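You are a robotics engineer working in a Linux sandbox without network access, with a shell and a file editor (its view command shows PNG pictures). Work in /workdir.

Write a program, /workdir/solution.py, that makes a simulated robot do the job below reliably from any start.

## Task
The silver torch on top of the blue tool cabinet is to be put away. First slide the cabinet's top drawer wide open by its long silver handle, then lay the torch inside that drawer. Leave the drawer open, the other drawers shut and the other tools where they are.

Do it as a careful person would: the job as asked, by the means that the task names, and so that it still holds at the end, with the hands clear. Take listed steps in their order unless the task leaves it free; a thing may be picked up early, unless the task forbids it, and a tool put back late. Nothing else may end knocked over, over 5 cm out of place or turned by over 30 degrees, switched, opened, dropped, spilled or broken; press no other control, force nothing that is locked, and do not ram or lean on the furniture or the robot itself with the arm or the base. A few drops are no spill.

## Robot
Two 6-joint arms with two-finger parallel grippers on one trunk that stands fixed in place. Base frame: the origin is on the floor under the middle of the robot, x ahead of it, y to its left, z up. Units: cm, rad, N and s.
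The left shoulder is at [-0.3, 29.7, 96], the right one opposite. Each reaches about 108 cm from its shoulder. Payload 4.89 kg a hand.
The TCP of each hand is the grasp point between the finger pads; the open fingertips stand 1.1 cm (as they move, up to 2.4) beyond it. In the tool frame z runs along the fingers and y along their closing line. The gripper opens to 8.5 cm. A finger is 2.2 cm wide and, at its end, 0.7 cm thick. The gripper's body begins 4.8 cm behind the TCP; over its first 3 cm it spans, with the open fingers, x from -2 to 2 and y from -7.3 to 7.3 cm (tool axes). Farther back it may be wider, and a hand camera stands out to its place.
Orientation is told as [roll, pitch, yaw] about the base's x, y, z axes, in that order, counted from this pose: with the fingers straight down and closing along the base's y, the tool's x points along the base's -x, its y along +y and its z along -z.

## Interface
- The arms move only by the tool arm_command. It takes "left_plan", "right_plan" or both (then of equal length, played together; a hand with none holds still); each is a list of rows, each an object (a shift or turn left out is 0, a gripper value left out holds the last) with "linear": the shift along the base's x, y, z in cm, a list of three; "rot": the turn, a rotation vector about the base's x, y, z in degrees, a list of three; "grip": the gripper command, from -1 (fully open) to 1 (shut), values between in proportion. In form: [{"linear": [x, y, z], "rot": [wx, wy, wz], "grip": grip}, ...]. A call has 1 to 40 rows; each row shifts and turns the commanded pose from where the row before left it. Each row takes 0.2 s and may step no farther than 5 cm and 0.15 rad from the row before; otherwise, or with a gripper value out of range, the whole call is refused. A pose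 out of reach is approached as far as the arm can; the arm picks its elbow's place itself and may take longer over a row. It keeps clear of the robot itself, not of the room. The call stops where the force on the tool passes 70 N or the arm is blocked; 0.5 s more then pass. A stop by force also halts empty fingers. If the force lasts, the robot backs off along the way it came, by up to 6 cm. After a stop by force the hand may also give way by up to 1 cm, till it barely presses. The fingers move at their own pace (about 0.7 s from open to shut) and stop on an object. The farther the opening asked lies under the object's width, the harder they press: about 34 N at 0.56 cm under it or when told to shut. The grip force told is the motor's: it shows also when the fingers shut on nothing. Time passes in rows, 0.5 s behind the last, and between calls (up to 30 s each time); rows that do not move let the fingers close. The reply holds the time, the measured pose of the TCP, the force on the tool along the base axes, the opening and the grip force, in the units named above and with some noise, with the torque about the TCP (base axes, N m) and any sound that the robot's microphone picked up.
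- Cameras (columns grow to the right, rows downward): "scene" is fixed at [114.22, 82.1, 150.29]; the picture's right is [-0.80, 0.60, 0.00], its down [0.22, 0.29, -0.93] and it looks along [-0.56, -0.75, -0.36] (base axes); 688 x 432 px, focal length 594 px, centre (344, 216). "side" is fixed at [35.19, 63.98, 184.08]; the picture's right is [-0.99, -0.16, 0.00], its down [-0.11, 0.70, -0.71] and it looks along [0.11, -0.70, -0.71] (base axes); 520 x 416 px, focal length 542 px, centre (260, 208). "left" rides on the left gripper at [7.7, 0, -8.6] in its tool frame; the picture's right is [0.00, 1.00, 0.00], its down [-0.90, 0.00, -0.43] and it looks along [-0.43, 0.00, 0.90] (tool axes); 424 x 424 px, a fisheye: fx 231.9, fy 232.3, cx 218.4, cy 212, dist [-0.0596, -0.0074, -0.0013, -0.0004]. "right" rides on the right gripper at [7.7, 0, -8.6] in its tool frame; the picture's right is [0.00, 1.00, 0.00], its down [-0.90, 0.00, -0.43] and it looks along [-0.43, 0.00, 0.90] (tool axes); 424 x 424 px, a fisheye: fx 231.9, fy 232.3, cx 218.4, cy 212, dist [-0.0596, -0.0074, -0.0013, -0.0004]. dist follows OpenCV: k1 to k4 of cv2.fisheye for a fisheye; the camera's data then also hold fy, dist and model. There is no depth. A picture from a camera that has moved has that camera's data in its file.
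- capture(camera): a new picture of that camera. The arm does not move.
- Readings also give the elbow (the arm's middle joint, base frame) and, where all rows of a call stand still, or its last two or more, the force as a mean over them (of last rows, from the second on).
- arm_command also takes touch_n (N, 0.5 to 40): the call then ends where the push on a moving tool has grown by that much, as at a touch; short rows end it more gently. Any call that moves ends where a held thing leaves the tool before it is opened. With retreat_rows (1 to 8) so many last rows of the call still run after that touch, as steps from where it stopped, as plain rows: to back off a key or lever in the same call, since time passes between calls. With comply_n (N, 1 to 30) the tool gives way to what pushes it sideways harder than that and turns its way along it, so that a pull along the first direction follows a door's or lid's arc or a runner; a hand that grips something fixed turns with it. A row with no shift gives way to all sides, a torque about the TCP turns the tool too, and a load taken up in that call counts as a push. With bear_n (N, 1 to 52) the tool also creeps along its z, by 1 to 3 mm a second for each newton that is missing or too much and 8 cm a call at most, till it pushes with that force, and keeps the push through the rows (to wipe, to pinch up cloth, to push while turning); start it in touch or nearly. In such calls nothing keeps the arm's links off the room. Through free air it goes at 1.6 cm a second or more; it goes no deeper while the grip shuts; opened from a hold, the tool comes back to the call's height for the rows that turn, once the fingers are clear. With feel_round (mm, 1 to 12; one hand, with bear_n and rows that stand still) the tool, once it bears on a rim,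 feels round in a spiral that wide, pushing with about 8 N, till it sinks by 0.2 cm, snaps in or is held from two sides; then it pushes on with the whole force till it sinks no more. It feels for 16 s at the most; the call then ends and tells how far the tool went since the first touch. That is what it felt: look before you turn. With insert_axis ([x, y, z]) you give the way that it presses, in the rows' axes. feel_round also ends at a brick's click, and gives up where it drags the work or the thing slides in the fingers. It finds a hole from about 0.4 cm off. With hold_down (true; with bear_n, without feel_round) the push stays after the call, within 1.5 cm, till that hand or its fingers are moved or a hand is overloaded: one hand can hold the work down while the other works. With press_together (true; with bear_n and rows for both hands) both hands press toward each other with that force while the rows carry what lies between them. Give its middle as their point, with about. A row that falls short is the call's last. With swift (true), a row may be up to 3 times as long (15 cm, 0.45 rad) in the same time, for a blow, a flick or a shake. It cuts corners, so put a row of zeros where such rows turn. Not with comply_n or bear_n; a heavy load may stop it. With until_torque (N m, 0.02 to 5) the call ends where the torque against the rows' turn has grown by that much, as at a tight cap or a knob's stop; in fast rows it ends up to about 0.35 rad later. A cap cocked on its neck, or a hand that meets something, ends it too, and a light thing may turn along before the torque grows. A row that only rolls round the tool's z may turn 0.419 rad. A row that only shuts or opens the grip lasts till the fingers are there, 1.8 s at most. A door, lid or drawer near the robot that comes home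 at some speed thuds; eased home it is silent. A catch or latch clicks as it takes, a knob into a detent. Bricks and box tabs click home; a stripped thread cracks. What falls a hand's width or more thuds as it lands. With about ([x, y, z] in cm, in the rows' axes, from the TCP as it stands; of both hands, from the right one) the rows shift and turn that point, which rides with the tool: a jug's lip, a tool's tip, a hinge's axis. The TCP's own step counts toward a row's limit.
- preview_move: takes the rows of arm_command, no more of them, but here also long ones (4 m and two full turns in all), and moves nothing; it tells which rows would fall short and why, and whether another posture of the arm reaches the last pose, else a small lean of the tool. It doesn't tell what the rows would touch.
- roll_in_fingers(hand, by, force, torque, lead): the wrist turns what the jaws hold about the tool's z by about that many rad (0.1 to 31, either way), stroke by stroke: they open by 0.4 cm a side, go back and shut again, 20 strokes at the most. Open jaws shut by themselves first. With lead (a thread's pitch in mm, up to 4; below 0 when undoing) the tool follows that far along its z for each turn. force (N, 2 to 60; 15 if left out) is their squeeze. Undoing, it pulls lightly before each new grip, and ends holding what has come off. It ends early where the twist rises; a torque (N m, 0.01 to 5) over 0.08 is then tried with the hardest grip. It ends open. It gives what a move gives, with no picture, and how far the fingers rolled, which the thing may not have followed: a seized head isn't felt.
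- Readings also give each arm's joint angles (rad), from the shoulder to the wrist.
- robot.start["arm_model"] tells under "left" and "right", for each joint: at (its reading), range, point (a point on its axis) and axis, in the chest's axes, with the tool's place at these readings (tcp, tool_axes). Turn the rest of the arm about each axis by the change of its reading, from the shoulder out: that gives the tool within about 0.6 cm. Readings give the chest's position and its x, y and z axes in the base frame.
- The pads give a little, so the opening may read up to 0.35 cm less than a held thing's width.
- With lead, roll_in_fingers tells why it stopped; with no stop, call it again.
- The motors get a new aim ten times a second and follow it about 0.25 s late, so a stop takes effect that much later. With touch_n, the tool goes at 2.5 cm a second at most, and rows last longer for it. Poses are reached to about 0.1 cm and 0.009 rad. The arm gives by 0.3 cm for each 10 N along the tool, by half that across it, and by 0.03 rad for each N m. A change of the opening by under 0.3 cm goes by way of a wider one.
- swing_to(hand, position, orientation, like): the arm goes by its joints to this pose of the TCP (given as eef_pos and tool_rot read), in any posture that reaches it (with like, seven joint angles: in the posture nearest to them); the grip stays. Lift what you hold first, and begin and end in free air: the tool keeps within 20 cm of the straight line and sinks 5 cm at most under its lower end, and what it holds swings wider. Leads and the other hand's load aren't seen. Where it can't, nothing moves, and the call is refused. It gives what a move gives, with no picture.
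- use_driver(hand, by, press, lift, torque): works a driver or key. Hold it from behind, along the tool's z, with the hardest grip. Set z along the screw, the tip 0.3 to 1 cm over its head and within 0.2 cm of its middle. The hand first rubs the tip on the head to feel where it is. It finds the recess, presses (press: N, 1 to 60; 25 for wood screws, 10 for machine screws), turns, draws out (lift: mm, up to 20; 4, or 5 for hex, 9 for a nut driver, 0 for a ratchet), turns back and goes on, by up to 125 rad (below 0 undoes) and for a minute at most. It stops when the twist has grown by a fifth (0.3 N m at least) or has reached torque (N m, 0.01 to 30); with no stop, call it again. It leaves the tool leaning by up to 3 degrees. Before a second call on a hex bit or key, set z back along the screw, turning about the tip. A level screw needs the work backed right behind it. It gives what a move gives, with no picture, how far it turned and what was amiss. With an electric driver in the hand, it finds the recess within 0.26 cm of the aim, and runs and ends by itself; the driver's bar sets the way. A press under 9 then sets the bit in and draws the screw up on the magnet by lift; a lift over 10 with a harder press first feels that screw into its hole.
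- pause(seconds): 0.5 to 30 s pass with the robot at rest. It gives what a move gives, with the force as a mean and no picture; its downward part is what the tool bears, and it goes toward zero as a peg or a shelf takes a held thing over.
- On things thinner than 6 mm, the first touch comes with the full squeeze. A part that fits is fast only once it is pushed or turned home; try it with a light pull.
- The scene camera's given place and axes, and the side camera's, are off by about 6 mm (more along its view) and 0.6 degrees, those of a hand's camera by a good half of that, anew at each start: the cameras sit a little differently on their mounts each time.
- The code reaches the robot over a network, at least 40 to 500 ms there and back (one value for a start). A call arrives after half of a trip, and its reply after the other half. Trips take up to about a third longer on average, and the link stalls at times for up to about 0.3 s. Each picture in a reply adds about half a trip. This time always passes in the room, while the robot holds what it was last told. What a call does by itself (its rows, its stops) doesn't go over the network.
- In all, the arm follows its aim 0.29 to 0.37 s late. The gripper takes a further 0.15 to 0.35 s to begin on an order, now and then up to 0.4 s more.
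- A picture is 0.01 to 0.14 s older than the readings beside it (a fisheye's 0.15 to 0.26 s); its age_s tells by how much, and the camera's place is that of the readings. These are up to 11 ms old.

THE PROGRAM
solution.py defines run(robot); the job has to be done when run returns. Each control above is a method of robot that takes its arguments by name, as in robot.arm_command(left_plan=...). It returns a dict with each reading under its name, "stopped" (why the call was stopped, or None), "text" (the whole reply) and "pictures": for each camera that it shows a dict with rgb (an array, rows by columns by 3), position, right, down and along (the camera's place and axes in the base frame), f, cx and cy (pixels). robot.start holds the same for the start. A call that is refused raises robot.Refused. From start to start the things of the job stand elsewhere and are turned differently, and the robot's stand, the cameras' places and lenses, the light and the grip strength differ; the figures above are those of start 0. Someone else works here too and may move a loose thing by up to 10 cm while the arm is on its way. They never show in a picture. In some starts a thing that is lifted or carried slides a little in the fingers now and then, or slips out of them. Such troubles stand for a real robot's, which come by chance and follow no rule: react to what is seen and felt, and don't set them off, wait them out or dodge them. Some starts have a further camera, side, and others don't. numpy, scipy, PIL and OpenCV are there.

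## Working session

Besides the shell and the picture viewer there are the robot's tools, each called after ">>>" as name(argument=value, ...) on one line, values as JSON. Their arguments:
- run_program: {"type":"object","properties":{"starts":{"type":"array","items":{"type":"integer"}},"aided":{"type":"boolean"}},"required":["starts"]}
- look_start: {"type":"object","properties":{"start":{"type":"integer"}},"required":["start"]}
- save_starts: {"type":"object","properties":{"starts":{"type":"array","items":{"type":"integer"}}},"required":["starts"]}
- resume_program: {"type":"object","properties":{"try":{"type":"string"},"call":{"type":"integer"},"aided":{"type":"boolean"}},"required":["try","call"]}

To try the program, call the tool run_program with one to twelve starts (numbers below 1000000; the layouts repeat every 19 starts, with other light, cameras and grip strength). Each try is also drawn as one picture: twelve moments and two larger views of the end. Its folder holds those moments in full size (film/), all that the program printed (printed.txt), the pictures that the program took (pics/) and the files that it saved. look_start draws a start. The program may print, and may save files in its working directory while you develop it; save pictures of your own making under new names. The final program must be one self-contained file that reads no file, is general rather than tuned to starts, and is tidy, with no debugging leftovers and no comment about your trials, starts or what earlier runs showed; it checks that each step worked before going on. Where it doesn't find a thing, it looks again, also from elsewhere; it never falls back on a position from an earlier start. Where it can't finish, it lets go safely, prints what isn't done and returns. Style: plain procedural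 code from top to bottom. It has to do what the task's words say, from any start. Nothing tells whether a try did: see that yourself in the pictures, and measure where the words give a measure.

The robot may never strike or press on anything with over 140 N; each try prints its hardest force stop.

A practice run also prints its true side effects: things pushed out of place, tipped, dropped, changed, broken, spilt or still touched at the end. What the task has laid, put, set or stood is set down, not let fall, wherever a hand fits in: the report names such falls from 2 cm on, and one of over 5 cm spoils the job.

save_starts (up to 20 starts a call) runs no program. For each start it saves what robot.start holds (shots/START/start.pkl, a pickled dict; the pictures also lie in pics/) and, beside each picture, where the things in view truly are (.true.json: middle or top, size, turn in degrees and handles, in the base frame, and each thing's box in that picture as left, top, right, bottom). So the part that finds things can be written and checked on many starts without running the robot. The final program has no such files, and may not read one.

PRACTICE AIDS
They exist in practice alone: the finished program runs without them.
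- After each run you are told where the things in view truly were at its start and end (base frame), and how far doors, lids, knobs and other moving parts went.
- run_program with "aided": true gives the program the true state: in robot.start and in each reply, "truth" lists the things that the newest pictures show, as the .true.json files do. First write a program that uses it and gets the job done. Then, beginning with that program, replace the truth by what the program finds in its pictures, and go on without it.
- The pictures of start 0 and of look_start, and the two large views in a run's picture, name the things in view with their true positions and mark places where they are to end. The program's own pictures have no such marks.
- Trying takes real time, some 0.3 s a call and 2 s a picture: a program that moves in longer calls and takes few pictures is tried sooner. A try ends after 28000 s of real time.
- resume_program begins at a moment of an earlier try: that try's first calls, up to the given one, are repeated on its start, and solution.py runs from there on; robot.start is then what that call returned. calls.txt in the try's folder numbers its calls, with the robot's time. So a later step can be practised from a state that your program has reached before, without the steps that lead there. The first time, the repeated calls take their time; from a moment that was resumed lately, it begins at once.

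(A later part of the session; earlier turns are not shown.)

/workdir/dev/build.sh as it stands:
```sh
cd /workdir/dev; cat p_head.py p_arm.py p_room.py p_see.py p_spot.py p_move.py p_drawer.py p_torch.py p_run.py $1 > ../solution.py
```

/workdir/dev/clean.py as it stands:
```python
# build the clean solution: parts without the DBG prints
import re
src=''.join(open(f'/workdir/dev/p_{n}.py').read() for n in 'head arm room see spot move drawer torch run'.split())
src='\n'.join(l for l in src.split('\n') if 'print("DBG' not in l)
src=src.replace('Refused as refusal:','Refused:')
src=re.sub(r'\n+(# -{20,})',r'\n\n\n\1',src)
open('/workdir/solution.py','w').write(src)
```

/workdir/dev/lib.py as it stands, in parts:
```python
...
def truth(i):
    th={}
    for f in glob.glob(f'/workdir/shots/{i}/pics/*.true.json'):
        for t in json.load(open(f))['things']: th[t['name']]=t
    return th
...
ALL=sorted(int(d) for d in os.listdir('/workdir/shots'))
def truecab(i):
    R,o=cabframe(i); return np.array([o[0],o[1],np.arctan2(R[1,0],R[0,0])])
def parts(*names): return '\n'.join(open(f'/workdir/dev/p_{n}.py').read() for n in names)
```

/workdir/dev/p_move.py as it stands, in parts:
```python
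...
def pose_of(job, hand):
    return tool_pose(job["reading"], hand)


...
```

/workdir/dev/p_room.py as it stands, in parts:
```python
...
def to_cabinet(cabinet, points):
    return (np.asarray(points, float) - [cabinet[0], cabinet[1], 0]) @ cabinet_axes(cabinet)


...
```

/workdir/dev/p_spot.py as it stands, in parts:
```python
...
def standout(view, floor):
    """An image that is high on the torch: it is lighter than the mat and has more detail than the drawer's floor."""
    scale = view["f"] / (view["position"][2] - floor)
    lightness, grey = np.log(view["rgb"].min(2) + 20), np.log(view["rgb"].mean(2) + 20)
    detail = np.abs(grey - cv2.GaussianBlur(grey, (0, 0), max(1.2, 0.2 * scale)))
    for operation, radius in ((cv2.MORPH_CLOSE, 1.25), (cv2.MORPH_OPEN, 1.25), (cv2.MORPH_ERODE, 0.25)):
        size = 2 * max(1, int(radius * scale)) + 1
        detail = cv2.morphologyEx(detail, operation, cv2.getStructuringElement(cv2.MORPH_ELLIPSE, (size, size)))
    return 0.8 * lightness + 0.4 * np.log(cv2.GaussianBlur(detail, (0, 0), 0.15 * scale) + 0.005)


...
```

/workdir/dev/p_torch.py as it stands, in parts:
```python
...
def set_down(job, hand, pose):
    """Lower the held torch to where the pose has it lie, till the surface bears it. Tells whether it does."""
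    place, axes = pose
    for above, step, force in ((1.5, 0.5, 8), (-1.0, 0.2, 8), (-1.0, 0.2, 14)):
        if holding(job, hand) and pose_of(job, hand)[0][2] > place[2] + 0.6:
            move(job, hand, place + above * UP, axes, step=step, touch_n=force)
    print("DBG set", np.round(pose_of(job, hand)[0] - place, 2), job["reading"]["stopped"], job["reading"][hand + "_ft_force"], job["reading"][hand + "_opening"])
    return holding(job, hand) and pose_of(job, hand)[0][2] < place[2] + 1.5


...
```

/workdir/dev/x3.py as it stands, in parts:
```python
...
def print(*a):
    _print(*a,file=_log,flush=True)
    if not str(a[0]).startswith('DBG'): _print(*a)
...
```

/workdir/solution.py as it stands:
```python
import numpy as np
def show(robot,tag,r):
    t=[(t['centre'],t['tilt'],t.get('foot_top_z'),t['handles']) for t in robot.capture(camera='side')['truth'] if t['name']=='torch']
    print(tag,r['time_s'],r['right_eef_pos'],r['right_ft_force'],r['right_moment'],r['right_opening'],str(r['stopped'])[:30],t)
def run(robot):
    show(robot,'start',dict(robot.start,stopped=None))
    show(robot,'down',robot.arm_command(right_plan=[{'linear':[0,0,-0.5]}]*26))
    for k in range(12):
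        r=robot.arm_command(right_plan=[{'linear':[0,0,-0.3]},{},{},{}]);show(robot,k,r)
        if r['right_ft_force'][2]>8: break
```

>>> resume_program(try="011_start101", call=65, aided=true)

```text
start 101: the program ran to its end; ended at 194 s after 27 calls; force stops 0; side effects: torch is still touched; picture: runs/013_start101/film.png
truly, at the start (base frame, cm): top tool cabinet drawer middle [82.1, -18.4, 87.2], slid to 0.0 (shut 0.0, open 37.5); torch middle [78.1, -36.0, 98.2], turned -45.0 degrees
truly, at the end (base frame, cm): top tool cabinet drawer middle [55.6, 8.1, 87.2], slid to 37.5 (shut 0.0, open 37.5); torch middle [58.9, 2.1, 87.4], turned -47.0 degrees; top tool cabinet drawer inside top [61.9, 1.7, 85.2], turned -135.0 degrees; second tool cabinet drawer middle [82.1, -18.4, 77.9], slid to 0.0 (shut 0.0, open 37.5); third tool cabinet drawer middle [82.1, -18.4, 68.5], slid to 0.0 (shut 0.0, open 37.5); spanner middle [94.1, -9.2, 96.4], turned -35.0 degrees; fourth tool cabinet drawer middle [82.1, -18.4, 59.2], slid to 0.0 (shut 0.0, open 37.5)
truly, parts that move: top tool cabinet drawer slides from 0 (shut) to 375 (open) mm: 0 at the start, 0 to 375 on the way, 375 at the end; second tool cabinet drawer slides from 0 (shut) to 375 (open) mm: 0 at the start, 0 to 0 on the way, 0 at the end; third tool cabinet drawer slides from 0 (shut) to 375 (open) mm: 0 at the start, 0 to 0 on the way, 0 at the end; fourth tool cabinet drawer slides from 0 (shut) to 375 (open) mm: 0 at the start, 0 to 0 on the way, 0 at the end
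start 158.2 [57.07, 3.81, 104.12] [1.1, 0.4, -3.0] [0.02, 0.05, 0.02] 2.96 None [([58.9, 2.0, 103.6], 0, [101.4, 105.9], [[57.2, 3.6, 103.2]])]
down 165.0 [57.12, 3.85, 91.24] [-0.1, 0.9, -2.2] [0.06, 0.04, 0.01] 2.96 None [([58.9, 2.1, 90.7], 0, [88.5, 93.0], [[57.3, 3.7, 90.3]])]
0 167.4 [57.12, 3.86, 90.86] [-0.4, 0.0, -3.1] [0.09, 0.07, -0.02] 2.96 None [([58.9, 2.1, 90.4], 0, [88.2, 92.6], [[57.3, 3.7, 89.9]])]
1 169.7 [57.14, 3.84, 90.47] [-0.1, 1.0, -3.3] [0.06, 0.06, -0.03] 2.96 None [([58.9, 2.1, 90.0], 0, [87.8, 92.2], [[57.3, 3.7, 89.5]])]
2 172.1 [57.14, 3.86, 90.26] [0.6, -0.2, -2.6] [0.06, 0.08, 0.0] 2.96 None [([58.9, 2.1, 89.8], 0, [87.6, 92.0], [[57.3, 3.7, 89.3]])]
3 174.4 [57.12, 3.86, 89.93] [0.4, 0.3, -1.9] [0.05, 0.05, 0.01] 2.96 None [([58.9, 2.1, 89.4], 0, [87.2, 91.7], [[57.3, 3.7, 89.0]])]
4 176.8 [57.15, 3.78, 89.57] [0.0, 0.0, -1.5] [0.08, 0.07, 0.01] 2.96 None [([58.9, 2.0, 89.1], 0, [86.9, 91.3], [[57.3, 3.6, 88.6]])]
5 179.1 [57.05, 3.87, 89.3] [0.8, 0.4, -2.2] [0.05, 0.08, -0.03] 2.96 None [([58.8, 2.1, 88.8], 0, [86.6, 91.1], [[57.2, 3.7, 88.4]])]
6 181.4 [57.06, 3.82, 88.99] [-0.2, 0.1, -0.8] [0.05, 0.04, 0.01] 2.96 None [([58.9, 2.0, 88.5], 0, [86.3, 90.7], [[57.2, 3.7, 88.0]])]
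7 183.8 [57.13, 3.82, 88.64] [-0.1, -0.5, -2.2] [0.06, 0.04, 0.01] 2.96 None [([58.9, 2.0, 88.2], 0, [85.9, 90.4], [[57.3, 3.7, 87.7]])]
8 186.2 [57.11, 3.83, 88.38] [-0.7, -0.7, -3.0] [0.08, 0.06, -0.03] 2.96 None [([58.9, 2.0, 87.9], 0, [85.7, 90.1], [[57.3, 3.7, 87.4]])]
9 188.5 [57.12, 3.83, 88.12] [0.2, -0.1, -1.2] [0.1, 0.05, -0.01] 2.96 None [([58.9, 2.0, 87.6], 0, [85.4, 89.9], [[57.3, 3.7, 87.2]])]
10 190.8 [57.11, 3.83, 87.89] [1.0, 0.8, -1.1] [0.03, 0.0, -0.04] 2.96 None [([58.9, 2.1, 87.4], 0, [85.2, 89.7], [[57.3, 3.7, 87.0]])]
11 193.2 [57.12, 3.84, 87.88] [-2.0, -1.2, 5.4] [0.08, 0.05, 0.0] 2.96 None [([58.9, 2.1, 87.4], 0, [85.2, 89.6], [[57.3, 3.7, 87.0]])]
```

```bash
cd /workdir/dev; python3 - <<'EOF'
def sub(f,a,b):
    s=open(f).read(); assert s.count(a)==1,(f,a,s.count(a)); open(f,'w').write(s.replace(a,b))
sub('p_torch.py','pose_of(job, hand)[0][2] < place[2] + 1.5','pose_of(job, hand)[0][2] < place[2] + 1.9')
sub('p_spot.py','scale = view["f"] / (view["position"][2] - floor)','scale = view["f"] / max(view["position"][2] - floor, 15)')
EOF
python3 clean.py; awk 'length>120{print FILENAME": "FNR": "length}' ../solution.py; grep -n "DBG\|print" ../solution.py; wc -l ../solution.py; sed -n '/^# -* the drawer/,$p' ../solution.py
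```

```text
1041:        print("Done: the torch lies in the open top drawer.")
1043:        print(f"Not done: {undone} ({trouble}).")
1045 ../solution.py
# ---------------------------------------------------------------- the drawer

OFF_HANDLE, OVER_HANDLE, HANDLE_OPENING = 3.3, 12.0, 5.5


def find_cabinet(job):
    """Find the cabinet in all cameras, then place it exactly with a hand's camera from above."""
    cameras = list(job["reading"]["pictures"])
    views = [make_view(job["reading"], camera) for camera in cameras]
    cabinet = locate_cabinet(views)
    for turn in (0.7, -1.4):
        if cabinet is None:
            for hand in HANDS:
                place, axes = pose_of(job, hand)
                move(job, hand, place + 5 * UP, Rotation.from_euler("z", turn).as_matrix() @ axes, touch_n=15)
            views += [look(job, camera) for camera in cameras]
            cabinet = locate_cabinet(views)
    if cabinet is None:
        raise RuntimeError("the cabinet was not found")
    job["room"] = {"cabinet": cabinet, "pulled": 0.0}
    close = []
    for _ in range(3):
        close.append(look_at(job, [-14, 0, MAT_Z], 42, avoid=close))
        pixels = [pixel_set(view, 60000) for view in close]
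        cabinet = fit_cabinet(fit_cabinet(cabinet, pixels, 2, 60)[0], pixels, 0.5, 60)[0]
        job["room"]["cabinet"] = cabinet
        found, most = agreement(job["room"], pixels)
        if len(close) > 1 and found > 0.3 * most:
            return
    raise RuntimeError("what was taken for the cabinet does not look like it from close by")


def handle_pose(cabinet, grip, out, back=0.0, raised=0.0):
    """The level tool on the handle's lip when that stands out so far, or drawn back along the fingers, or raised."""
    fingers = np.array([-np.cos(grip["slant"]), np.sin(grip["slant"]), 0])
    place = np.array([out, grip["along"], HANDLE_Z + raised]) - back * fingers
    return to_base(cabinet, place), cabinet_axes(cabinet) @ tool_axes(fingers, grip["side"] * UP)


def plan_pull(job):
    """Choose hand, posture, spot on the handle and slant of the fingers for the roomiest whole pull."""
    cabinet, pulled = job["room"]["cabinet"], job["room"]["pulled"]
    wide = {"cabinet": cabinet, "pulled": DRAWER_TRAVEL}
    drawing = [(pulled, 9.0)] + [(out, 0.0) for out in line(pulled, DRAWER_TRAVEL, 5.0)]
    options = []
    for hand, wrist, side, slant, along in product(HANDS, (1, -1), (1, -1), np.radians(np.arange(-70, 71, 10)),
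                                                   np.arange(-25.0, 26, 5)):
        grip = {"hand": hand, "wrist": wrist, "side": side, "slant": slant, "along": along}
        if abs(along + 4 * np.sin(slant)) > 24:     # the fingertips stay on the rail, away from the lock
            continue
        leaving = [(DRAWER_TRAVEL, OFF_HANDLE / np.cos(slant), raised) for raised in np.linspace(0, OVER_HANDLE, 3)]
        poses = [handle_pose(cabinet, grip, *stage) for stage in drawing + leaving]
        q = inverse(hand, np.array([pose[0] for pose in poses]), poses[0][1], wrist)
        cost = awkwardness(q) + 1.2 * slant ** 2 + abs(along) / 50
        if cost < 6:
            free = min(clearance(hand, q[:2], job["room"], working=True).min(),
                       clearance(hand, q[-4:], wide, working=True).min(),
                       clearance(hand, q, {"cabinet": cabinet, "pulled": 0}, working=True).min())
            options.append((min(free, 3.5) - cost, free, cost, dict(grip, postures=q)))
    best = (-np.inf, None)
    for score, free, cost, grip in sorted(options, key=lambda option: -option[0])[:80]:
        if score > best[0] and free > 0:
            idle = other_of(grip["hand"])
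            free = min(free, resting_place(idle, joints_of(job, idle), wide, grip["postures"])[1])
            if free > 0 and min(free, 3.5) - cost > best[0]:
                best = (min(free, 3.5) - cost, grip)
    if best[1] is None:
        raise RuntimeError("no arm has room to pull the drawer")
    return best[1]


def take_handle(job, grip):
    """Feel for the handle's lip with shut fingers, then pinch the rail. Returns how far the lip stands out."""
    hand, cabinet, out = grip["hand"], job["room"]["cabinet"], job["room"]["pulled"]
    slant = abs(grip["slant"])
    tip = 2.4 * np.cos(slant) + 1.1 * np.sin(slant)
    set_fingers(job, hand, 0)
    move(job, hand, *handle_pose(cabinet, grip, out + tip + 2.0))
    missed = move(job, hand, *handle_pose(cabinet, grip, out + tip - 2.0), step=0.25, touch_n=3)
    felt = to_cabinet(cabinet, pose_of(job, hand)[0])[0] - tip
    move(job, hand, *handle_pose(cabinet, grip, felt, 6.0))
    if missed or abs(felt - out) > 1.9:
        return None
    set_fingers(job, hand, HANDLE_OPENING)
    move(job, hand, *handle_pose(cabinet, grip, felt), step=0.5, touch_n=8)
    return felt if 1.7 < set_fingers(job, hand, 0) < 3.2 else None


def pull(job, hand, out):
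    """Draw the held handle out, easing the drawer against its stop. Returns how far it then stands out."""
    outward = cabinet_axes(job["room"]["cabinet"])[:, 0]
    start = pose_of(job, hand)[0] - out * outward
    stages = [(out + 2, 0.25, {}), (DRAWER_TRAVEL / 2, 1.0, {}), (DRAWER_TRAVEL - 2.5, 1.0, {})]
    stages += [(DRAWER_TRAVEL + 1, 0.25, {"touch_n": force}) for force in (8, 10, 14)]
    for aim, step, guard in stages:
        if out < min(aim, DRAWER_TRAVEL - 0.5):
            move(job, hand, pose_of(job, hand)[0] + (aim - out) * outward, step=step, comply_n=8, **guard)
            out = (pose_of(job, hand)[0] - start) @ outward
            if not holding(job, hand) or (out < aim - 1.5 and not guard):
                break
    return min(out, DRAWER_TRAVEL)


def leave_handle(job, grip):
    """Open the fingers, draw them off the rail, and raise the hand to a resting place."""
    hand, room = grip["hand"], job["room"]
    release(job, hand, HANDLE_OPENING, OFF_HANDLE / np.cos(grip["slant"]))
    move(job, hand, pose_of(job, hand)[0] + OVER_HANDLE * UP, step=0.5, touch_n=10)
    travel(job, hand, resting_place(hand, joints_of(job, hand), room, joints_of(job, other_of(hand)), False)[0])


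def drawer_is_wide(job):
    """Look from above how far the top drawer stands out. Tells whether it is wide open."""
    room = job["room"]
    pixels = [pixel_set(look_at(job, [max(room["pulled"] - 17, 5), 5, DRAWER_TOP], 42), 20000)]
    seen = max(np.arange(0, DRAWER_TRAVEL + 2, 0.25), key=lambda out: agreement(dict(room, pulled=out), pixels)[0])
    if abs(seen - room["pulled"]) > 2:
        room["pulled"] = min(seen, DRAWER_TRAVEL)
    return room["pulled"] > DRAWER_TRAVEL - 2.5


def open_drawer(job):
    room = job["room"]
    for _ in range(4):
        grip = plan_pull(job)
        hand = grip["hand"]
        make_way(job, hand, grip["postures"], dict(room, pulled=DRAWER_TRAVEL))
        travel(job, hand, grip["postures"][0])
        out = take_handle(job, grip)
        if out is not None:
            room["pulled"] = pull(job, hand, out)
        leave_handle(job, grip)
        if drawer_is_wide(job):
            return
    raise RuntimeError(f"the drawer came out by only {room['pulled']:.0f} cm")


# ---------------------------------------------------------------- putting the torch away

HOVER, LIFT, TALLEST = 10.0, 5.5, 4.8
SEARCH_SPOTS = [(-26, 16, MAT_Z), (-26, -16, MAT_Z), (15, 14, DRAWER_FLOOR), (15, -14, DRAWER_FLOOR),
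                (-26, 0, MAT_Z), (15, 0, DRAWER_FLOOR)]


def find_torch(job, likely=(), expected=None):
    """Look at the likely spots, then all over the cabinet's top and the drawer, until the torch shows."""
    for spot in [*likely, *SEARCH_SPOTS]:
        views = []
        for distance in (38, 30):
            with suppress(RuntimeError):    # a spot may be out of the arms' reach
                views.append(look_at(job, spot, distance, avoid=views))
                torch = spot_torch(views[-1], job["room"], expected)
                if torch is not None:
                    return torch
    raise RuntimeError("the torch is not to be seen on the cabinet or in the drawer")


def grip_pose(cabinet, torch, grip, back=0.0, raised=0.0):
    """The tool round the barrel of a torch, or drawn back along the fingers, or raised."""
    lean = Rotation.from_euler("yxz", [grip["tilt"], grip["roll"], torch[2] + grip["skew"]]).as_matrix()
    axes = lean @ tool_axes(-UP, [0, grip["side"], 0])
    place = torch_axis(torch, grip["station"]) - (grip["short"] + back) * axes[:, 2] + raised * UP
    return to_base(cabinet, place), cabinet_axes(cabinet) @ axes


def grip_short(room, torch, grip):
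    """How far short of the barrel's axis the TCP must stay for the shutting fingers to clear floor and rim."""
    half = line(BARREL, grip["width"] / 2, 0.3)
    tip = np.sqrt(5.7 ** 2 - (half - 0.6) ** 2) - 3.27      # the fingertips swing on an arc
    points = np.concatenate([np.stack([x + 0 * half, side * (half + out), tip - behind], 1)
                             for out, behind in ((0, 0), (0.7, 0), (1.3, 1.5), (3, 4))
                             for x, side in product((-1.1, 1.1), (1, -1))])
    place, axes = grip_pose(np.zeros(3), torch, dict(grip, short=1.0))
    x, y, z = (place + points @ axes.T).T
    back, front, side = floor_bounds(room, torch[3])
    inside = (x > back + 0.3) & (x < front - 0.3) & (np.abs(y) < side - 0.3)
    return 1.0 + (np.where(inside, torch[3], RIM_Z) + 0.3 - z).max() / -axes[2, 2]


def carry_poses(cabinet, torch, grip):
    """The tool with the torch just lifted, over its place in the drawer, set down there, and drawn back."""
    goal = grip["goal"]
    return [grip_pose(cabinet, torch, grip, raised=LIFT),
            grip_pose(cabinet, goal, grip, raised=torch[3] + LIFT - goal[3]),
            grip_pose(cabinet, goal, grip), grip_pose(cabinet, goal, grip, back=HOVER + 8)]


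def strain(job, hand, poses):
    """A cost for how cramped the arm is along the poses, and its postures there."""
    q = inverse(hand, *pose_line(poses), 1)
    cost = awkwardness(q)
    if cost < FAR:
        free = clearance(hand, q, job["room"], working=True).min()
        cost += 3 - min(free, 3) if free > 0.3 else FAR
    return cost, q


def plan_grips(job, torch, failed):
    """The ways to take hold of the torch with their costs, the best first. Grips that failed cost more.

    The fingers may tilt along the torch, roll round it, or come down askew and turn it as they shut.
    """
    room, options = job["room"], []
    for tilt, roll, skew in product(np.radians(np.arange(-45, 46, 15)), np.radians(np.arange(-21, 22, 7)),
                                    np.radians([0, 25, -25])):
        fingerings = []
        for station, width in product((-2.6, -4.2), (8,) if skew else (6, 5, 4.2)):
            grip = {"tilt": tilt, "roll": roll, "skew": skew, "side": 1, "station": station, "width": width}
            grip["short"] = grip_short(room, torch, grip)
            cost = 4 * grip["short"] + max(6 - width, 0) - station + 3 * failed.count((station, width))
            if grip["short"] < 2.0:
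                fingerings.append((cost + abs(tilt) + 3 * abs(roll) + 10 * abs(skew), grip))
        if not fingerings:
            continue
        cost, grip = min(fingerings, key=lambda fingering: fingering[0])
        for hand, side in product(HANDS, (1, -1)):
            grip = dict(grip, hand=hand, side=side)
            hover, (place, axes) = (grip_pose(room["cabinet"], torch, grip, back) for back in (HOVER, 0))
            if (place[2] + HAND_BALLS[:, :3] @ axes[2] - HAND_BALLS[:, 3]).min() > torch[3] + TALLEST:
                cramp, q = strain(job, hand, [hover, (place, axes)])
                if cramp < FAR and clearance(hand, q[0], room)[0] > 0.3:
                    options.append((cost + cramp, dict(grip, postures=q)))
    return sorted(options, key=lambda option: option[0])


def plan_transfer(job, torch, failed):
    """Choose the grip and the place in the drawer that make the roomiest whole move."""
    room = job["room"]
    middle = FRONT + (room["pulled"] - PANEL) / 2
    goals = sorted((abs(x) / 4 + abs(y) / 15 + abs(turn) / 2, middle + x, y, torch[2] + turn, DRAWER_FLOOR)
                   for x, y, turn in product((0, 4, -3), (0, 8, -8, 15, -15), np.radians(np.arange(-120, 121, 30))))
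    best = (FAR, None)
    for grip_cost, grip in plan_grips(job, torch, failed)[:40]:
        hand, idle = grip["hand"], other_of(grip["hand"])
        for goal_cost, *goal in goals:
            if grip_cost + goal_cost > best[0] - 0.2:
                break
            plan = dict(grip, goal=np.array(goal))
            poses = [grip_pose(room["cabinet"], torch, plan)] + carry_poses(room["cabinet"], torch, plan)
            cramp, q = strain(job, hand, poses)
            if grip_cost + goal_cost + cramp < best[0]:
                plan["postures"] = np.vstack([grip["postures"], q])
                if resting_place(idle, joints_of(job, idle), room, plan["postures"])[1] > 1:
                    best = (grip_cost + goal_cost + cramp, plan)
    if best[1] is None:
        raise RuntimeError("no arm has room to take the torch from where it lies")
    return best[1]


def hover_over(job, torch, plan):
    """Bring the open hand over the torch and look again. Returns where the torch now lies, or None."""
    hand = plan["hand"]
    make_way(job, hand, plan["postures"])
    travel(job, hand, plan["postures"][0])
    set_fingers(job, hand, FULL_OPENING)
    return spot_torch(look(job, hand), job["room"], torch)


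def take_torch(job, torch, plan):
    """Come down round the barrel and shut the fingers. Tells whether they hold it; if not, they draw back."""
    hand, cabinet = plan["hand"], job["room"]["cabinet"]
    place, axes = grip_pose(cabinet, torch, plan)
    set_fingers(job, hand, plan["width"])
    move(job, hand, *grip_pose(cabinet, torch, plan, HOVER - 2), step=1.0)
    move(job, hand, place, axes, step=0.5, touch_n=5)
    if np.linalg.norm(pose_of(job, hand)[0] - place) < 0.6:
        opening = set_fingers(job, hand, 0)
        if abs(opening - 2 * BARREL) < 0.7:
            return True
    release(job, hand, plan["width"], HOVER)
    return False


def set_down(job, hand, pose):
    """Lower the held torch to where the pose has it lie, till the surface bears it. Tells whether it does."""
    place, axes = pose
    for above, step, force in ((1.5, 0.5, 8), (-1.0, 0.2, 8), (-1.0, 0.2, 14)):
        if holding(job, hand) and pose_of(job, hand)[0][2] > place[2] + 0.6:
            move(job, hand, place + above * UP, axes, step=step, touch_n=force)
    return holding(job, hand) and pose_of(job, hand)[0][2] < place[2] + 1.9


def carry_torch(job, torch, plan):
    """Lift the held torch, carry it over the drawer and lay it in. Tells whether it was laid there."""
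    hand, cabinet = plan["hand"], job["room"]["cabinet"]
    lifted, over, down, _ = carry_poses(cabinet, torch, plan)
    arrived = move(job, hand, *lifted, step=1.0) and holding(job, hand) and move(job, hand, *over)
    if not arrived and holding(job, hand):
        move(job, hand, *lifted)
        down = grip_pose(cabinet, torch, plan)
    laid = set_down(job, hand, down)
    release(job, hand, plan["width"], HOVER)
    return arrived and laid


def put_torch_away(job):
    room, failed = job["room"], []
    torch = find_torch(job)
    for _ in range(15):
        plan = plan_transfer(job, torch, failed)
        hand, laid = plan["hand"], False
        seen = hover_over(job, torch, plan)
        if seen is not None and torch_shift(seen, torch) > 2.5:
            torch = seen
            continue
        if seen is not None and take_torch(job, seen, plan):
            laid = carry_torch(job, seen, plan)
        else:
            failed.append((plan["station"], plan["width"]))
        x, y, _ = to_cabinet(room["cabinet"], pose_of(job, hand)[0])
        torch = find_torch(job, [(x, y, MAT_Z if x < FRONT else DRAWER_FLOOR)], plan["goal"] if laid else None)
        if laid and torch[3] == DRAWER_FLOOR:
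            return
    raise RuntimeError("the torch could not be laid in the drawer")


# ---------------------------------------------------------------- the job


def let_go(job):
    """Free both hands; a torch that is held is first lowered till something bears it."""
    for hand in HANDS:
        place, axes = pose_of(job, hand)
        if holding(job, hand):
            if axes[2, 2] < -0.5:
                move(job, hand, place - 20 * UP, step=0.5, touch_n=8)
            release(job, hand, HANDLE_OPENING, 5.0)


def run(robot):
    job = {"robot": robot, "reading": robot.start}
    undone = "the drawer is not wide open and the torch is not put away"
    try:
        find_cabinet(job)
        open_drawer(job)
        undone = "the torch is not laid in the drawer"
        put_torch_away(job)
        undone = "the torch is laid in the drawer, but the drawer may not be wide open"
        if not drawer_is_wide(job):
            open_drawer(job)
        print("Done: the torch lies in the open top drawer.")
    except (RuntimeError, robot.Refused) as trouble:
        print(f"Not done: {undone} ({trouble}).")
        with suppress(robot.Refused):
            let_go(job)
```

```bash
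cd /workdir/dev; cat > t10.py <<'EOF'
from lib import *
exec(parts('head','arm','room','see','spot'))
from t5 import truetorch
import collections
im=Image.new('RGB',(5*300,4*300),'white');D=ImageDraw.Draw(im)
for L in range(19):
    th={}
    for i in ALL:
        if i%19==L:
            c=truecab(i)
            for n,t in truth(i).items():
                p=to_cabinet(c,t['centre']) if 'centre' in t else None
                if p is not None and 95<p[2]<102 and abs(p[1])<34 and -50<p[0]<-3: th[n]=(p,t['size'],np.radians(t['yaw'])-c[2])
    ox,oy=300*(L%5)+150,300*(L//5)+165
    P=lambda x,y:(ox+3.2*y,oy+3.2*x)
    D.rectangle([P(BACK,-34),P(FRONT,34)],outline='blue');D.rectangle([P(FRONT,-30),P(32.7,30)],outline='grey');D.text((ox-145,oy-160),str(L),fill='black')
    def box(p,s,a,col):
        u=np.array([np.cos(a),np.sin(a)]);v=np.array([-u[1],u[0]])
        D.polygon([P(*(p[:2]+i*s[0]/2*u+j*s[1]/2*v)) for i,j in ((1,1),(1,-1),(-1,-1),(-1,1))],outline=col)
    for n,(p,s,a) in th.items():
        box(p,s,a,'green' if n=='torch' else 'red')
        if n=='torch':
            for f in np.arange(0.15,1.01,0.17): box(p+f*(np.array([14.6,0,0])-p),s,a,'lightgreen')
    print(L,{n:np.round(v[0][:2]).tolist() for n,v in th.items()})
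im.save('z.png')
EOF
python3 t10.py
```

```text
0 {'torch': [-19.0, 18.0]}
1 {'torch': [-32.0, 23.0]}
2 {'torch': [-41.0, 18.0], 'hex key set': [-12.0, 2.0]}
3 {'torch': [-23.0, 19.0]}
4 {'torch': [-37.0, 24.0]}
5 {'torch': [-24.0, 23.0]}
6 {'torch': [-26.0, 15.0]}
7 {'torch': [-21.0, 20.0]}
8 {'torch': [-31.0, 20.0]}
9 {'torch': [-20.0, 22.0]}
10 {'torch': [-34.0, 27.0], 'spanner': [-18.0, -15.0]}
11 {'torch': [-39.0, 20.0], 'hex key set': [-28.0, 2.0]}
12 {'torch': [-18.0, 21.0], 'hex key set': [-18.0, -5.0], 'spanner': [-18.0, -15.0]}
13 {'torch': [-30.0, 17.0], 'hex key set': [-14.0, 2.0]}
14 {'torch': [-22.0, 23.0], 'hex key set': [-18.0, -4.0], 'spanner': [-18.0, -15.0]}
15 {'torch': [-37.0, 26.0], 'hex key set': [-27.0, 2.0]}
16 {'torch': [-33.0, 20.0], 'hex key set': [-18.0, 12.0]}
17 {'torch': [-35.0, 20.0], 'spanner': [-18.0, -15.0], 'duct tape': [-37.0, -12.0], 'hex key set': [-24.0, 2.0]}
18 {'torch': [-32.0, 15.0]}
```

View /workdir/dev/z.png

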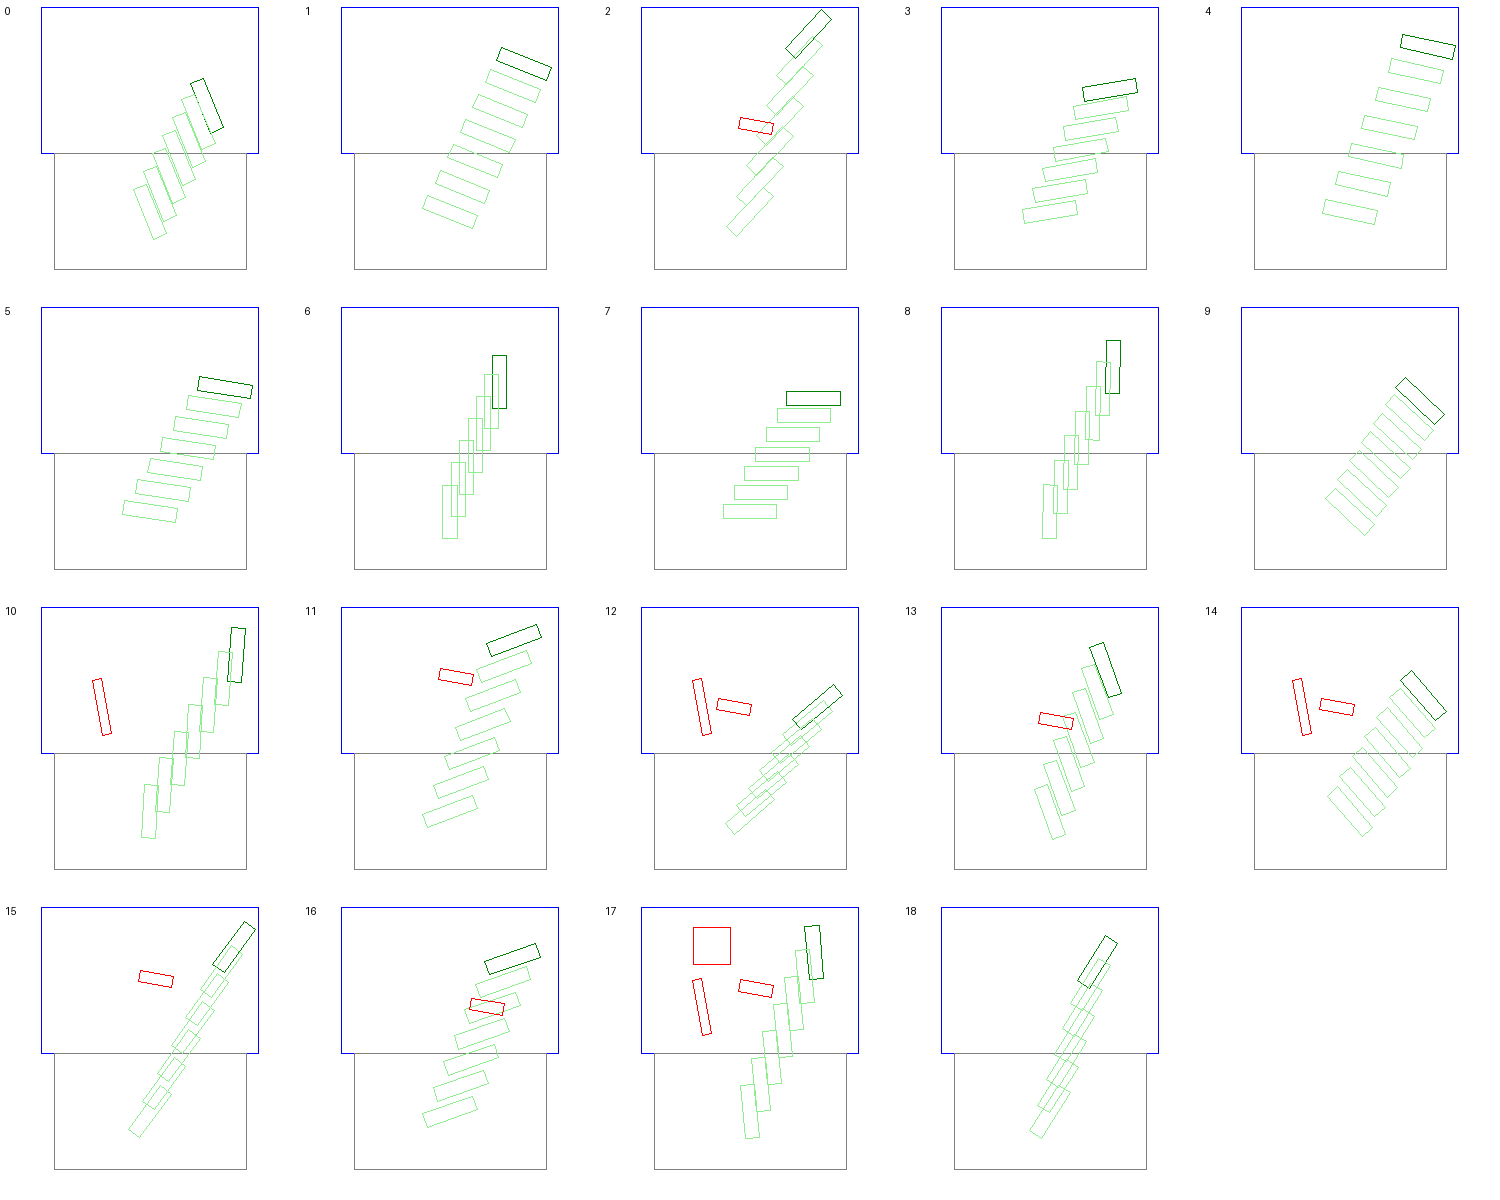

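>>> run_program(starts=[112,113,114,115,116,117,118,2214,3315,4416,55517,666618])

```text
start 112: the program ran to its end; ended at 176 s after 72 calls; force stops 0; side effects: none; picture: runs/014_start112/film.png
truly, at the start (base frame, cm): top tool cabinet drawer middle [75.0, 26.1, 87.2], slid to 0.0 (shut 0.0, open 37.5); torch middle [95.1, 44.9, 98.2], turned -85.0 degrees; spanner middle [60.0, 28.0, 96.4], turned 100.0 degrees
truly, at the end (base frame, cm): top tool cabinet drawer middle [75.0, -11.4, 87.2], slid to 37.5 (shut 0.0, open 37.5); torch middle [74.8, -4.4, 87.4], turned -86.0 degrees; top tool cabinet drawer inside top [75.0, -2.4, 85.2], turned 0.0 degrees
truly, parts that move: top tool cabinet drawer slides from 0 (shut) to 375 (open) mm: 0 at the start, 0 to 375 on the way, 375 at the end; second tool cabinet drawer slides from 0 (shut) to 375 (open) mm: 0 at the start, 0 to 0 on the way, 0 at the end; third tool cabinet drawer slides from 0 (shut) to 375 (open) mm: 0 at the start, 0 to 0 on the way, 0 at the end; fourth tool cabinet drawer slides from 0 (shut) to 375 (open) mm: 0 at the start, 0 to 0 on the way, 0 at the end
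Done: the torch lies in the open top drawer.

start 113: the program ran to its end; ended at 209 s after 86 calls; force stops 0; side effects: none; picture: runs/014_start113/film.png
truly, at the start (base frame, cm): top tool cabinet drawer middle [76.1, 50.0, 87.2], slid to 0.0 (shut 0.0, open 37.5); torch middle [92.0, 35.1, 98.2], turned 148.0 degrees; spanner middle [78.0, 65.0, 96.4], turned 10.0 degrees; hex key set middle [78.0, 39.4, 97.4], turned 80.0 degrees
truly, at the end (base frame, cm): top tool cabinet drawer middle [38.6, 50.0, 87.2], slid to 37.5 (shut 0.0, open 37.5); torch middle [45.5, 42.0, 87.4], turned 178.0 degrees; top tool cabinet drawer inside top [47.6, 50.0, 85.2], turned -90.0 degrees
truly, parts that move: top tool cabinet drawer slides from 0 (shut) to 375 (open) mm: 0 at the start, 0 to 375 on the way, 375 at the end; second tool cabinet drawer slides from 0 (shut) to 375 (open) mm: 0 at the start, 0 to 0 on the way, 0 at the end; third tool cabinet drawer slides from 0 (shut) to 375 (open) mm: 0 at the start, 0 to 0 on the way, 0 at the end; fourth tool cabinet drawer slides from 0 (shut) to 375 (open) mm: 0 at the start, 0 to 0 on the way, 0 at the end
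Done: the torch lies in the open top drawer.

start 114: the program ran to its end; ended at 165 s after 73 calls; force stops 0; side effects: none; picture: runs/014_start114/film.png
truly, at the start (base frame, cm): top tool cabinet drawer middle [82.1, -18.4, 87.2], slid to 0.0 (shut 0.0, open 37.5); torch middle [71.1, -32.6, 98.2], turned -23.0 degrees
truly, at the end (base frame, cm): top tool cabinet drawer middle [55.6, 8.1, 87.2], slid to 37.5 (shut 0.0, open 37.5); torch middle [59.8, 3.6, 87.4], turned -23.0 degrees; top tool cabinet drawer inside top [61.9, 1.7, 85.2], turned -135.0 degrees
truly, parts that move: top tool cabinet drawer slides from 0 (shut) to 375 (open) mm: 0 at the start, 0 to 375 on the way, 375 at the end; second tool cabinet drawer slides from 0 (shut) to 375 (open) mm: 0 at the start, 0 to 0 on the way, 0 at the end; third tool cabinet drawer slides from 0 (shut) to 375 (open) mm: 0 at the start, 0 to 0 on the way, 0 at the end; fourth tool cabinet drawer slides from 0 (shut) to 375 (open) mm: 0 at the start, 0 to 0 on the way, 0 at the end
Done: the torch lies in the open top drawer.

start 115: the program ran to its end; ended at 233 s after 97 calls; force stops 0; side effects: none; picture: runs/014_start115/film.png
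truly, at the start (base frame, cm): top tool cabinet drawer middle [82.1, -18.4, 87.2], slid to 0.0 (shut 0.0, open 37.5); torch middle [76.6, -45.6, 98.2], turned -157.0 degrees
truly, at the end (base frame, cm): top tool cabinet drawer middle [55.6, 8.1, 87.2], slid to 37.5 (shut 0.0, open 37.5); torch middle [60.3, 3.4, 87.4], turned -155.0 degrees; top tool cabinet drawer inside top [61.9, 1.7, 85.2], turned -135.0 degrees
truly, parts that move: top tool cabinet drawer slides from 0 (shut) to 375 (open) mm: 0 at the start, 0 to 375 on the way, 375 at the end; second tool cabinet drawer slides from 0 (shut) to 375 (open) mm: 0 at the start, 0 to 0 on the way, 0 at the end; third tool cabinet drawer slides from 0 (shut) to 375 (open) mm: 0 at the start, 0 to 0 on the way, 0 at the end; fourth tool cabinet drawer slides from 0 (shut) to 375 (open) mm: 0 at the start, 0 to 0 on the way, 0 at the end
Done: the torch lies in the open top drawer.

start 116: the program ran to its end; ended at 170 s after 73 calls; force stops 0; side effects: none; picture: runs/014_start116/film.png
truly, at the start (base frame, cm): top tool cabinet drawer middle [85.6, -14.9, 87.2], slid to 0.0 (shut 0.0, open 37.5); torch middle [90.2, -45.3, 98.2], turned -88.0 degrees
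truly, at the end (base frame, cm): top tool cabinet drawer middle [59.1, 11.6, 87.2], slid to 37.5 (shut 0.0, open 37.5); torch middle [63.3, 7.3, 87.4], turned -88.0 degrees; top tool cabinet drawer inside top [65.5, 5.2, 85.2], turned -135.0 degrees; hex key set middle [81.3, -13.4, 97.4], turned 35.0 degrees
truly, parts that move: top tool cabinet drawer slides from 0 (shut) to 375 (open) mm: 0 at the start, 0 to 375 on the way, 375 at the end; second tool cabinet drawer slides from 0 (shut) to 375 (open) mm: 0 at the start, 0 to 0 on the way, 0 at the end; third tool cabinet drawer slides from 0 (shut) to 375 (open) mm: 0 at the start, 0 to 0 on the way, 0 at the end; fourth tool cabinet drawer slides from 0 (shut) to 375 (open) mm: 0 at the start, 0 to 0 on the way, 0 at the end
Done: the torch lies in the open top drawer.

start 117: the program ran to its end; ended at 177 s after 76 calls; force stops 0; side effects: none; picture: runs/014_start117/film.png
truly, at the start (base frame, cm): top tool cabinet drawer middle [82.1, -18.4, 87.2], slid to 0.0 (shut 0.0, open 37.5); torch middle [73.9, -36.7, 98.2], turned -125.0 degrees
truly, at the end (base frame, cm): top tool cabinet drawer middle [55.6, 8.1, 87.2], slid to 37.5 (shut 0.0, open 37.5); torch middle [60.6, 3.6, 87.4], turned -126.0 degrees; top tool cabinet drawer inside top [61.9, 1.7, 85.2], turned -135.0 degrees
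truly, parts that move: top tool cabinet drawer slides from 0 (shut) to 375 (open) mm: 0 at the start, 0 to 375 on the way, 375 at the end; second tool cabinet drawer slides from 0 (shut) to 375 (open) mm: 0 at the start, 0 to 0 on the way, 0 at the end; third tool cabinet drawer slides from 0 (shut) to 375 (open) mm: 0 at the start, 0 to 0 on the way, 0 at the end; fourth tool cabinet drawer slides from 0 (shut) to 375 (open) mm: 0 at the start, 0 to 0 on the way, 0 at the end
Done: the torch lies in the open top drawer.

start 118: the program ran to its end; ended at 262 s after 123 calls; force stops 0; side effects: none; picture: runs/014_start118/film.png
truly, at the start (base frame, cm): top tool cabinet drawer middle [85.6, -14.9, 87.2], slid to 0.0 (shut 0.0, open 37.5); torch middle [83.1, -46.7, 98.2], turned 33.0 degrees
truly, at the end (base frame, cm): top tool cabinet drawer middle [59.1, 11.6, 87.2], slid to 37.5 (shut 0.0, open 37.5); torch middle [63.8, 6.4, 87.2], turned 27.0 degrees; top tool cabinet drawer inside top [65.5, 5.2, 85.2], turned -135.0 degrees
truly, parts that move: top tool cabinet drawer slides from 0 (shut) to 375 (open) mm: 0 at the start, 0 to 375 on the way, 375 at the end; second tool cabinet drawer slides from 0 (shut) to 375 (open) mm: 0 at the start, 0 to 0 on the way, 0 at the end; third tool cabinet drawer slides from 0 (shut) to 375 (open) mm: 0 at the start, 0 to 0 on the way, 0 at the end; fourth tool cabinet drawer slides from 0 (shut) to 375 (open) mm: 0 at the start, 0 to 0 on the way, 0 at the end
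Done: the torch lies in the open top drawer.

start 2214: the program ran to its end; ended at 227 s after 92 calls; force stops 0; side effects: none; picture: runs/014_start2214/film.png
truly, at the start (base frame, cm): top tool cabinet drawer middle [71.1, 55.0, 87.2], slid to 0.0 (shut 0.0, open 37.5); torch middle [89.2, 28.0, 98.2], turned -4.0 degrees; penetrating oil can middle [65.3, -19.2, 145.3], turned -76.0 degrees
truly, at the end (base frame, cm): top tool cabinet drawer middle [33.6, 55.0, 87.2], slid to 37.5 (shut 0.0, open 37.5); torch middle [40.7, 40.1, 87.4], turned 55.0 degrees; top tool cabinet drawer inside top [42.6, 55.0, 85.2], turned -90.0 degrees
truly, parts that move: top tool cabinet drawer slides from 0 (shut) to 375 (open) mm: 0 at the start, 0 to 375 on the way, 375 at the end; second tool cabinet drawer slides from 0 (shut) to 375 (open) mm: 0 at the start, 0 to 0 on the way, 0 at the end; third tool cabinet drawer slides from 0 (shut) to 375 (open) mm: 0 at the start, 0 to 0 on the way, 0 at the end; fourth tool cabinet drawer slides from 0 (shut) to 375 (open) mm: 0 at the start, 0 to 0 on the way, 0 at the end
Done: the torch lies in the open top drawer.

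start 3315: the program ran to its end; ended at 227 s after 98 calls; force stops 0; side effects: none; picture: runs/014_start3315/film.png
truly, at the start (base frame, cm): top tool cabinet drawer middle [85.6, -14.9, 87.2], slid to 0.0 (shut 0.0, open 37.5); torch middle [72.8, -33.0, 98.2], turned -178.0 degrees
truly, at the end (base frame, cm): top tool cabinet drawer middle [59.1, 11.6, 87.2], slid to 37.5 (shut 0.0, open 37.5); torch middle [63.1, 6.9, 87.4], turned 179.0 degrees; top tool cabinet drawer inside top [65.5, 5.2, 85.2], turned -135.0 degrees
truly, parts that move: top tool cabinet drawer slides from 0 (shut) to 375 (open) mm: 0 at the start, 0 to 375 on the way, 375 at the end; second tool cabinet drawer slides from 0 (shut) to 375 (open) mm: 0 at the start, 0 to 0 on the way, 0 at the end; third tool cabinet drawer slides from 0 (shut) to 375 (open) mm: 0 at the start, 0 to 0 on the way, 0 at the end; fourth tool cabinet drawer slides from 0 (shut) to 375 (open) mm: 0 at the start, 0 to 0 on the way, 0 at the end
Done: the torch lies in the open top drawer.

start 4416: the program ran to its end; ended at 215 s after 97 calls; force stops 0; side effects: none; picture: runs/014_start4416/film.png
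truly, at the start (base frame, cm): top tool cabinet drawer middle [85.7, -14.9, 87.2], slid to 0.0 (shut 0.0, open 37.5); torch middle [81.9, -38.9, 98.2], turned -46.0 degrees
truly, at the end (base frame, cm): top tool cabinet drawer middle [59.4, 11.4, 87.2], slid to 37.16 (shut 0.0, open 37.5); torch middle [63.4, 7.4, 87.1], turned -59.0 degrees; top tool cabinet drawer inside top [65.7, 5.0, 85.2], turned -135.0 degrees; hex key set middle [88.7, -14.5, 97.4], turned 35.0 degrees
truly, parts that move: top tool cabinet drawer slides from 0 (shut) to 375 (open) mm: 0 at the start, 0 to 371.8 on the way, 371.6 at the end; second tool cabinet drawer slides from 0 (shut) to 375 (open) mm: 0 at the start, 0 to 0 on the way, 0 at the end; third tool cabinet drawer slides from 0 (shut) to 375 (open) mm: 0 at the start, 0 to 0 on the way, 0 at the end; fourth tool cabinet drawer slides from 0 (shut) to 375 (open) mm: 0 at the start, 0 to 0 on the way, 0 at the end
Done: the torch lies in the open top drawer.

start 55517: the program ran to its end; ended at 179 s after 79 calls; force stops 0; side effects: none; picture: runs/014_start55517/film.png
truly, at the start (base frame, cm): top tool cabinet drawer middle [76.1, 50.0, 87.2], slid to 0.0 (shut 0.0, open 37.5); torch middle [92.0, 35.1, 98.2], turned 148.0 degrees; penetrating oil can middle [70.3, -24.2, 145.3], turned -76.0 degrees
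truly, at the end (base frame, cm): top tool cabinet drawer middle [38.6, 50.0, 87.2], slid to 37.5 (shut 0.0, open 37.5); torch middle [44.8, 41.9, 87.4], turned 178.0 degrees; top tool cabinet drawer inside top [47.6, 50.0, 85.2], turned -90.0 degrees
truly, parts that move: top tool cabinet drawer slides from 0 (shut) to 375 (open) mm: 0 at the start, 0 to 375 on the way, 375 at the end; second tool cabinet drawer slides from 0 (shut) to 375 (open) mm: 0 at the start, 0 to 0 on the way, 0 at the end; third tool cabinet drawer slides from 0 (shut) to 375 (open) mm: 0 at the start, 0 to 0 on the way, 0 at the end; fourth tool cabinet drawer slides from 0 (shut) to 375 (open) mm: 0 at the start, 0 to 0 on the way, 0 at the end
Done: the torch lies in the open top drawer.

start 666618: the program ran to its end; ended at 162 s after 69 calls; force stops 0; side effects: none; picture: runs/014_start666618/film.png
truly, at the start (base frame, cm): top tool cabinet drawer middle [82.1, -18.4, 87.2], slid to 0.0 (shut 0.0, open 37.5); torch middle [73.9, -36.7, 98.2], turned -125.0 degrees; hex key set middle [91.6, -30.7, 97.4], turned 35.0 degrees
truly, at the end (base frame, cm): top tool cabinet drawer middle [55.6, 8.1, 87.2], slid to 37.5 (shut 0.0, open 37.5); torch middle [60.4, 3.8, 87.4], turned -125.0 degrees; top tool cabinet drawer inside top [61.9, 1.7, 85.2], turned -135.0 degrees
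truly, parts that move: top tool cabinet drawer slides from 0 (shut) to 375 (open) mm: 0 at the start, 0 to 375 on the way, 375 at the end; second tool cabinet drawer slides from 0 (shut) to 375 (open) mm: 0 at the start, 0 to 0 on the way, 0 at the end; third tool cabinet drawer slides from 0 (shut) to 375 (open) mm: 0 at the start, 0 to 0 on the way, 0 at the end; fourth tool cabinet drawer slides from 0 (shut) to 375 (open) mm: 0 at the start, 0 to 0 on the way, 0 at the end
Done: the torch lies in the open top drawer.
```

```bash
cd /workdir/runs; for s in 112 113 114 115 116 117 118 2214 3315 4416 55517 666618; do echo "$s: $(awk '{printf "%s", substr($4,1,1)}' 014_start$s/calls.txt)"; done; python3 - <<'EOF'
from PIL import Image, ImageDraw
import glob
S=[115,118,2214,3315,4416]
im=Image.new('RGB',(200*9,200*len(S)))
for r,s in enumerate(S):
    fs=[f for f in sorted(glob.glob(f'014_start{s}/pics/*.png')) if '/000_' not in f][3:]
    for k,f in enumerate(fs[:9]):
        t=Image.open(f).resize((200,200),Image.LANCZOS);ImageDraw.Draw(t).text((2,2),f'{s} {f[-13:-4]}',fill='yellow');im.paste(t,(200*k,200*r))
im.save('/workdir/dev/z.png')
EOF
```

```text
112: sssspcssspcssssaaaaaaaaaaaaaassssssspcsspcsssssssapcaaaaaaaaaasssapcsspc
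113: sssspcsssspcsssssssssssssaaaaaaaaaaaaaassssssssssssspcsssssspcssapcaaaaaaaaaassapcsspc
114: ssspcsssssspcssssssaaaaaaaaaaaaaassssssspcsspcsssssapcaaaaaaaaaassapcsspc
115: sssspcsssssspcssssssaaaaaaaaaaaaaassssssspcsspcsssssapcaaaaaasssssapcsssssapcaaaaaaaaaasssapcsspc
116: sssspcssspcssssssaaaaaaaaaaaaaasssssssspcssspcsssssapcaaaaaaaaaassapcsspc
117: sssspcsssssspcssssssaaaaaaaaaaaaaassssssspcsspcsssssssapcaaaaaaaaaassapcsspc
118: sssspcssspcsssssssaaaaaaaaaaaaaassssssssspcssspcsssssssapcaaaaaaassssapcssssapcaaaaaaaassssapcsssssssapcaaaaaaaaaassapcsspc
2214: ssspcsssssspcsssssssssssaaaaaaaaaaaaaassssssssssssapcsssssssssspcsssapcaaaaaaaaaassssapcsspc
3315: ssspcssssssspcssssssaaaaaaaaaaaaaassssssspcsspcssssssapcaaaaaassssssapcssssapcaaaaaaaaaasssapcsspc
4416: sssspcssspcsssssssaaaaaaaaaaaaaasssssssspcssspcssssapcaaaaaasssssapcsssssssapcaaaaaaaaaassapcsspc
55517: ssspcssspcsssssssssaaaaaaaaaaaaaasssssssssssspcsssssspcssapcaaaaaaaaaassapcsspc
666618: sssspcssspcssssssaaaaaaaaaaaaaasssssssspcsspcssapcaaaaaaaaaassapcsspc
```

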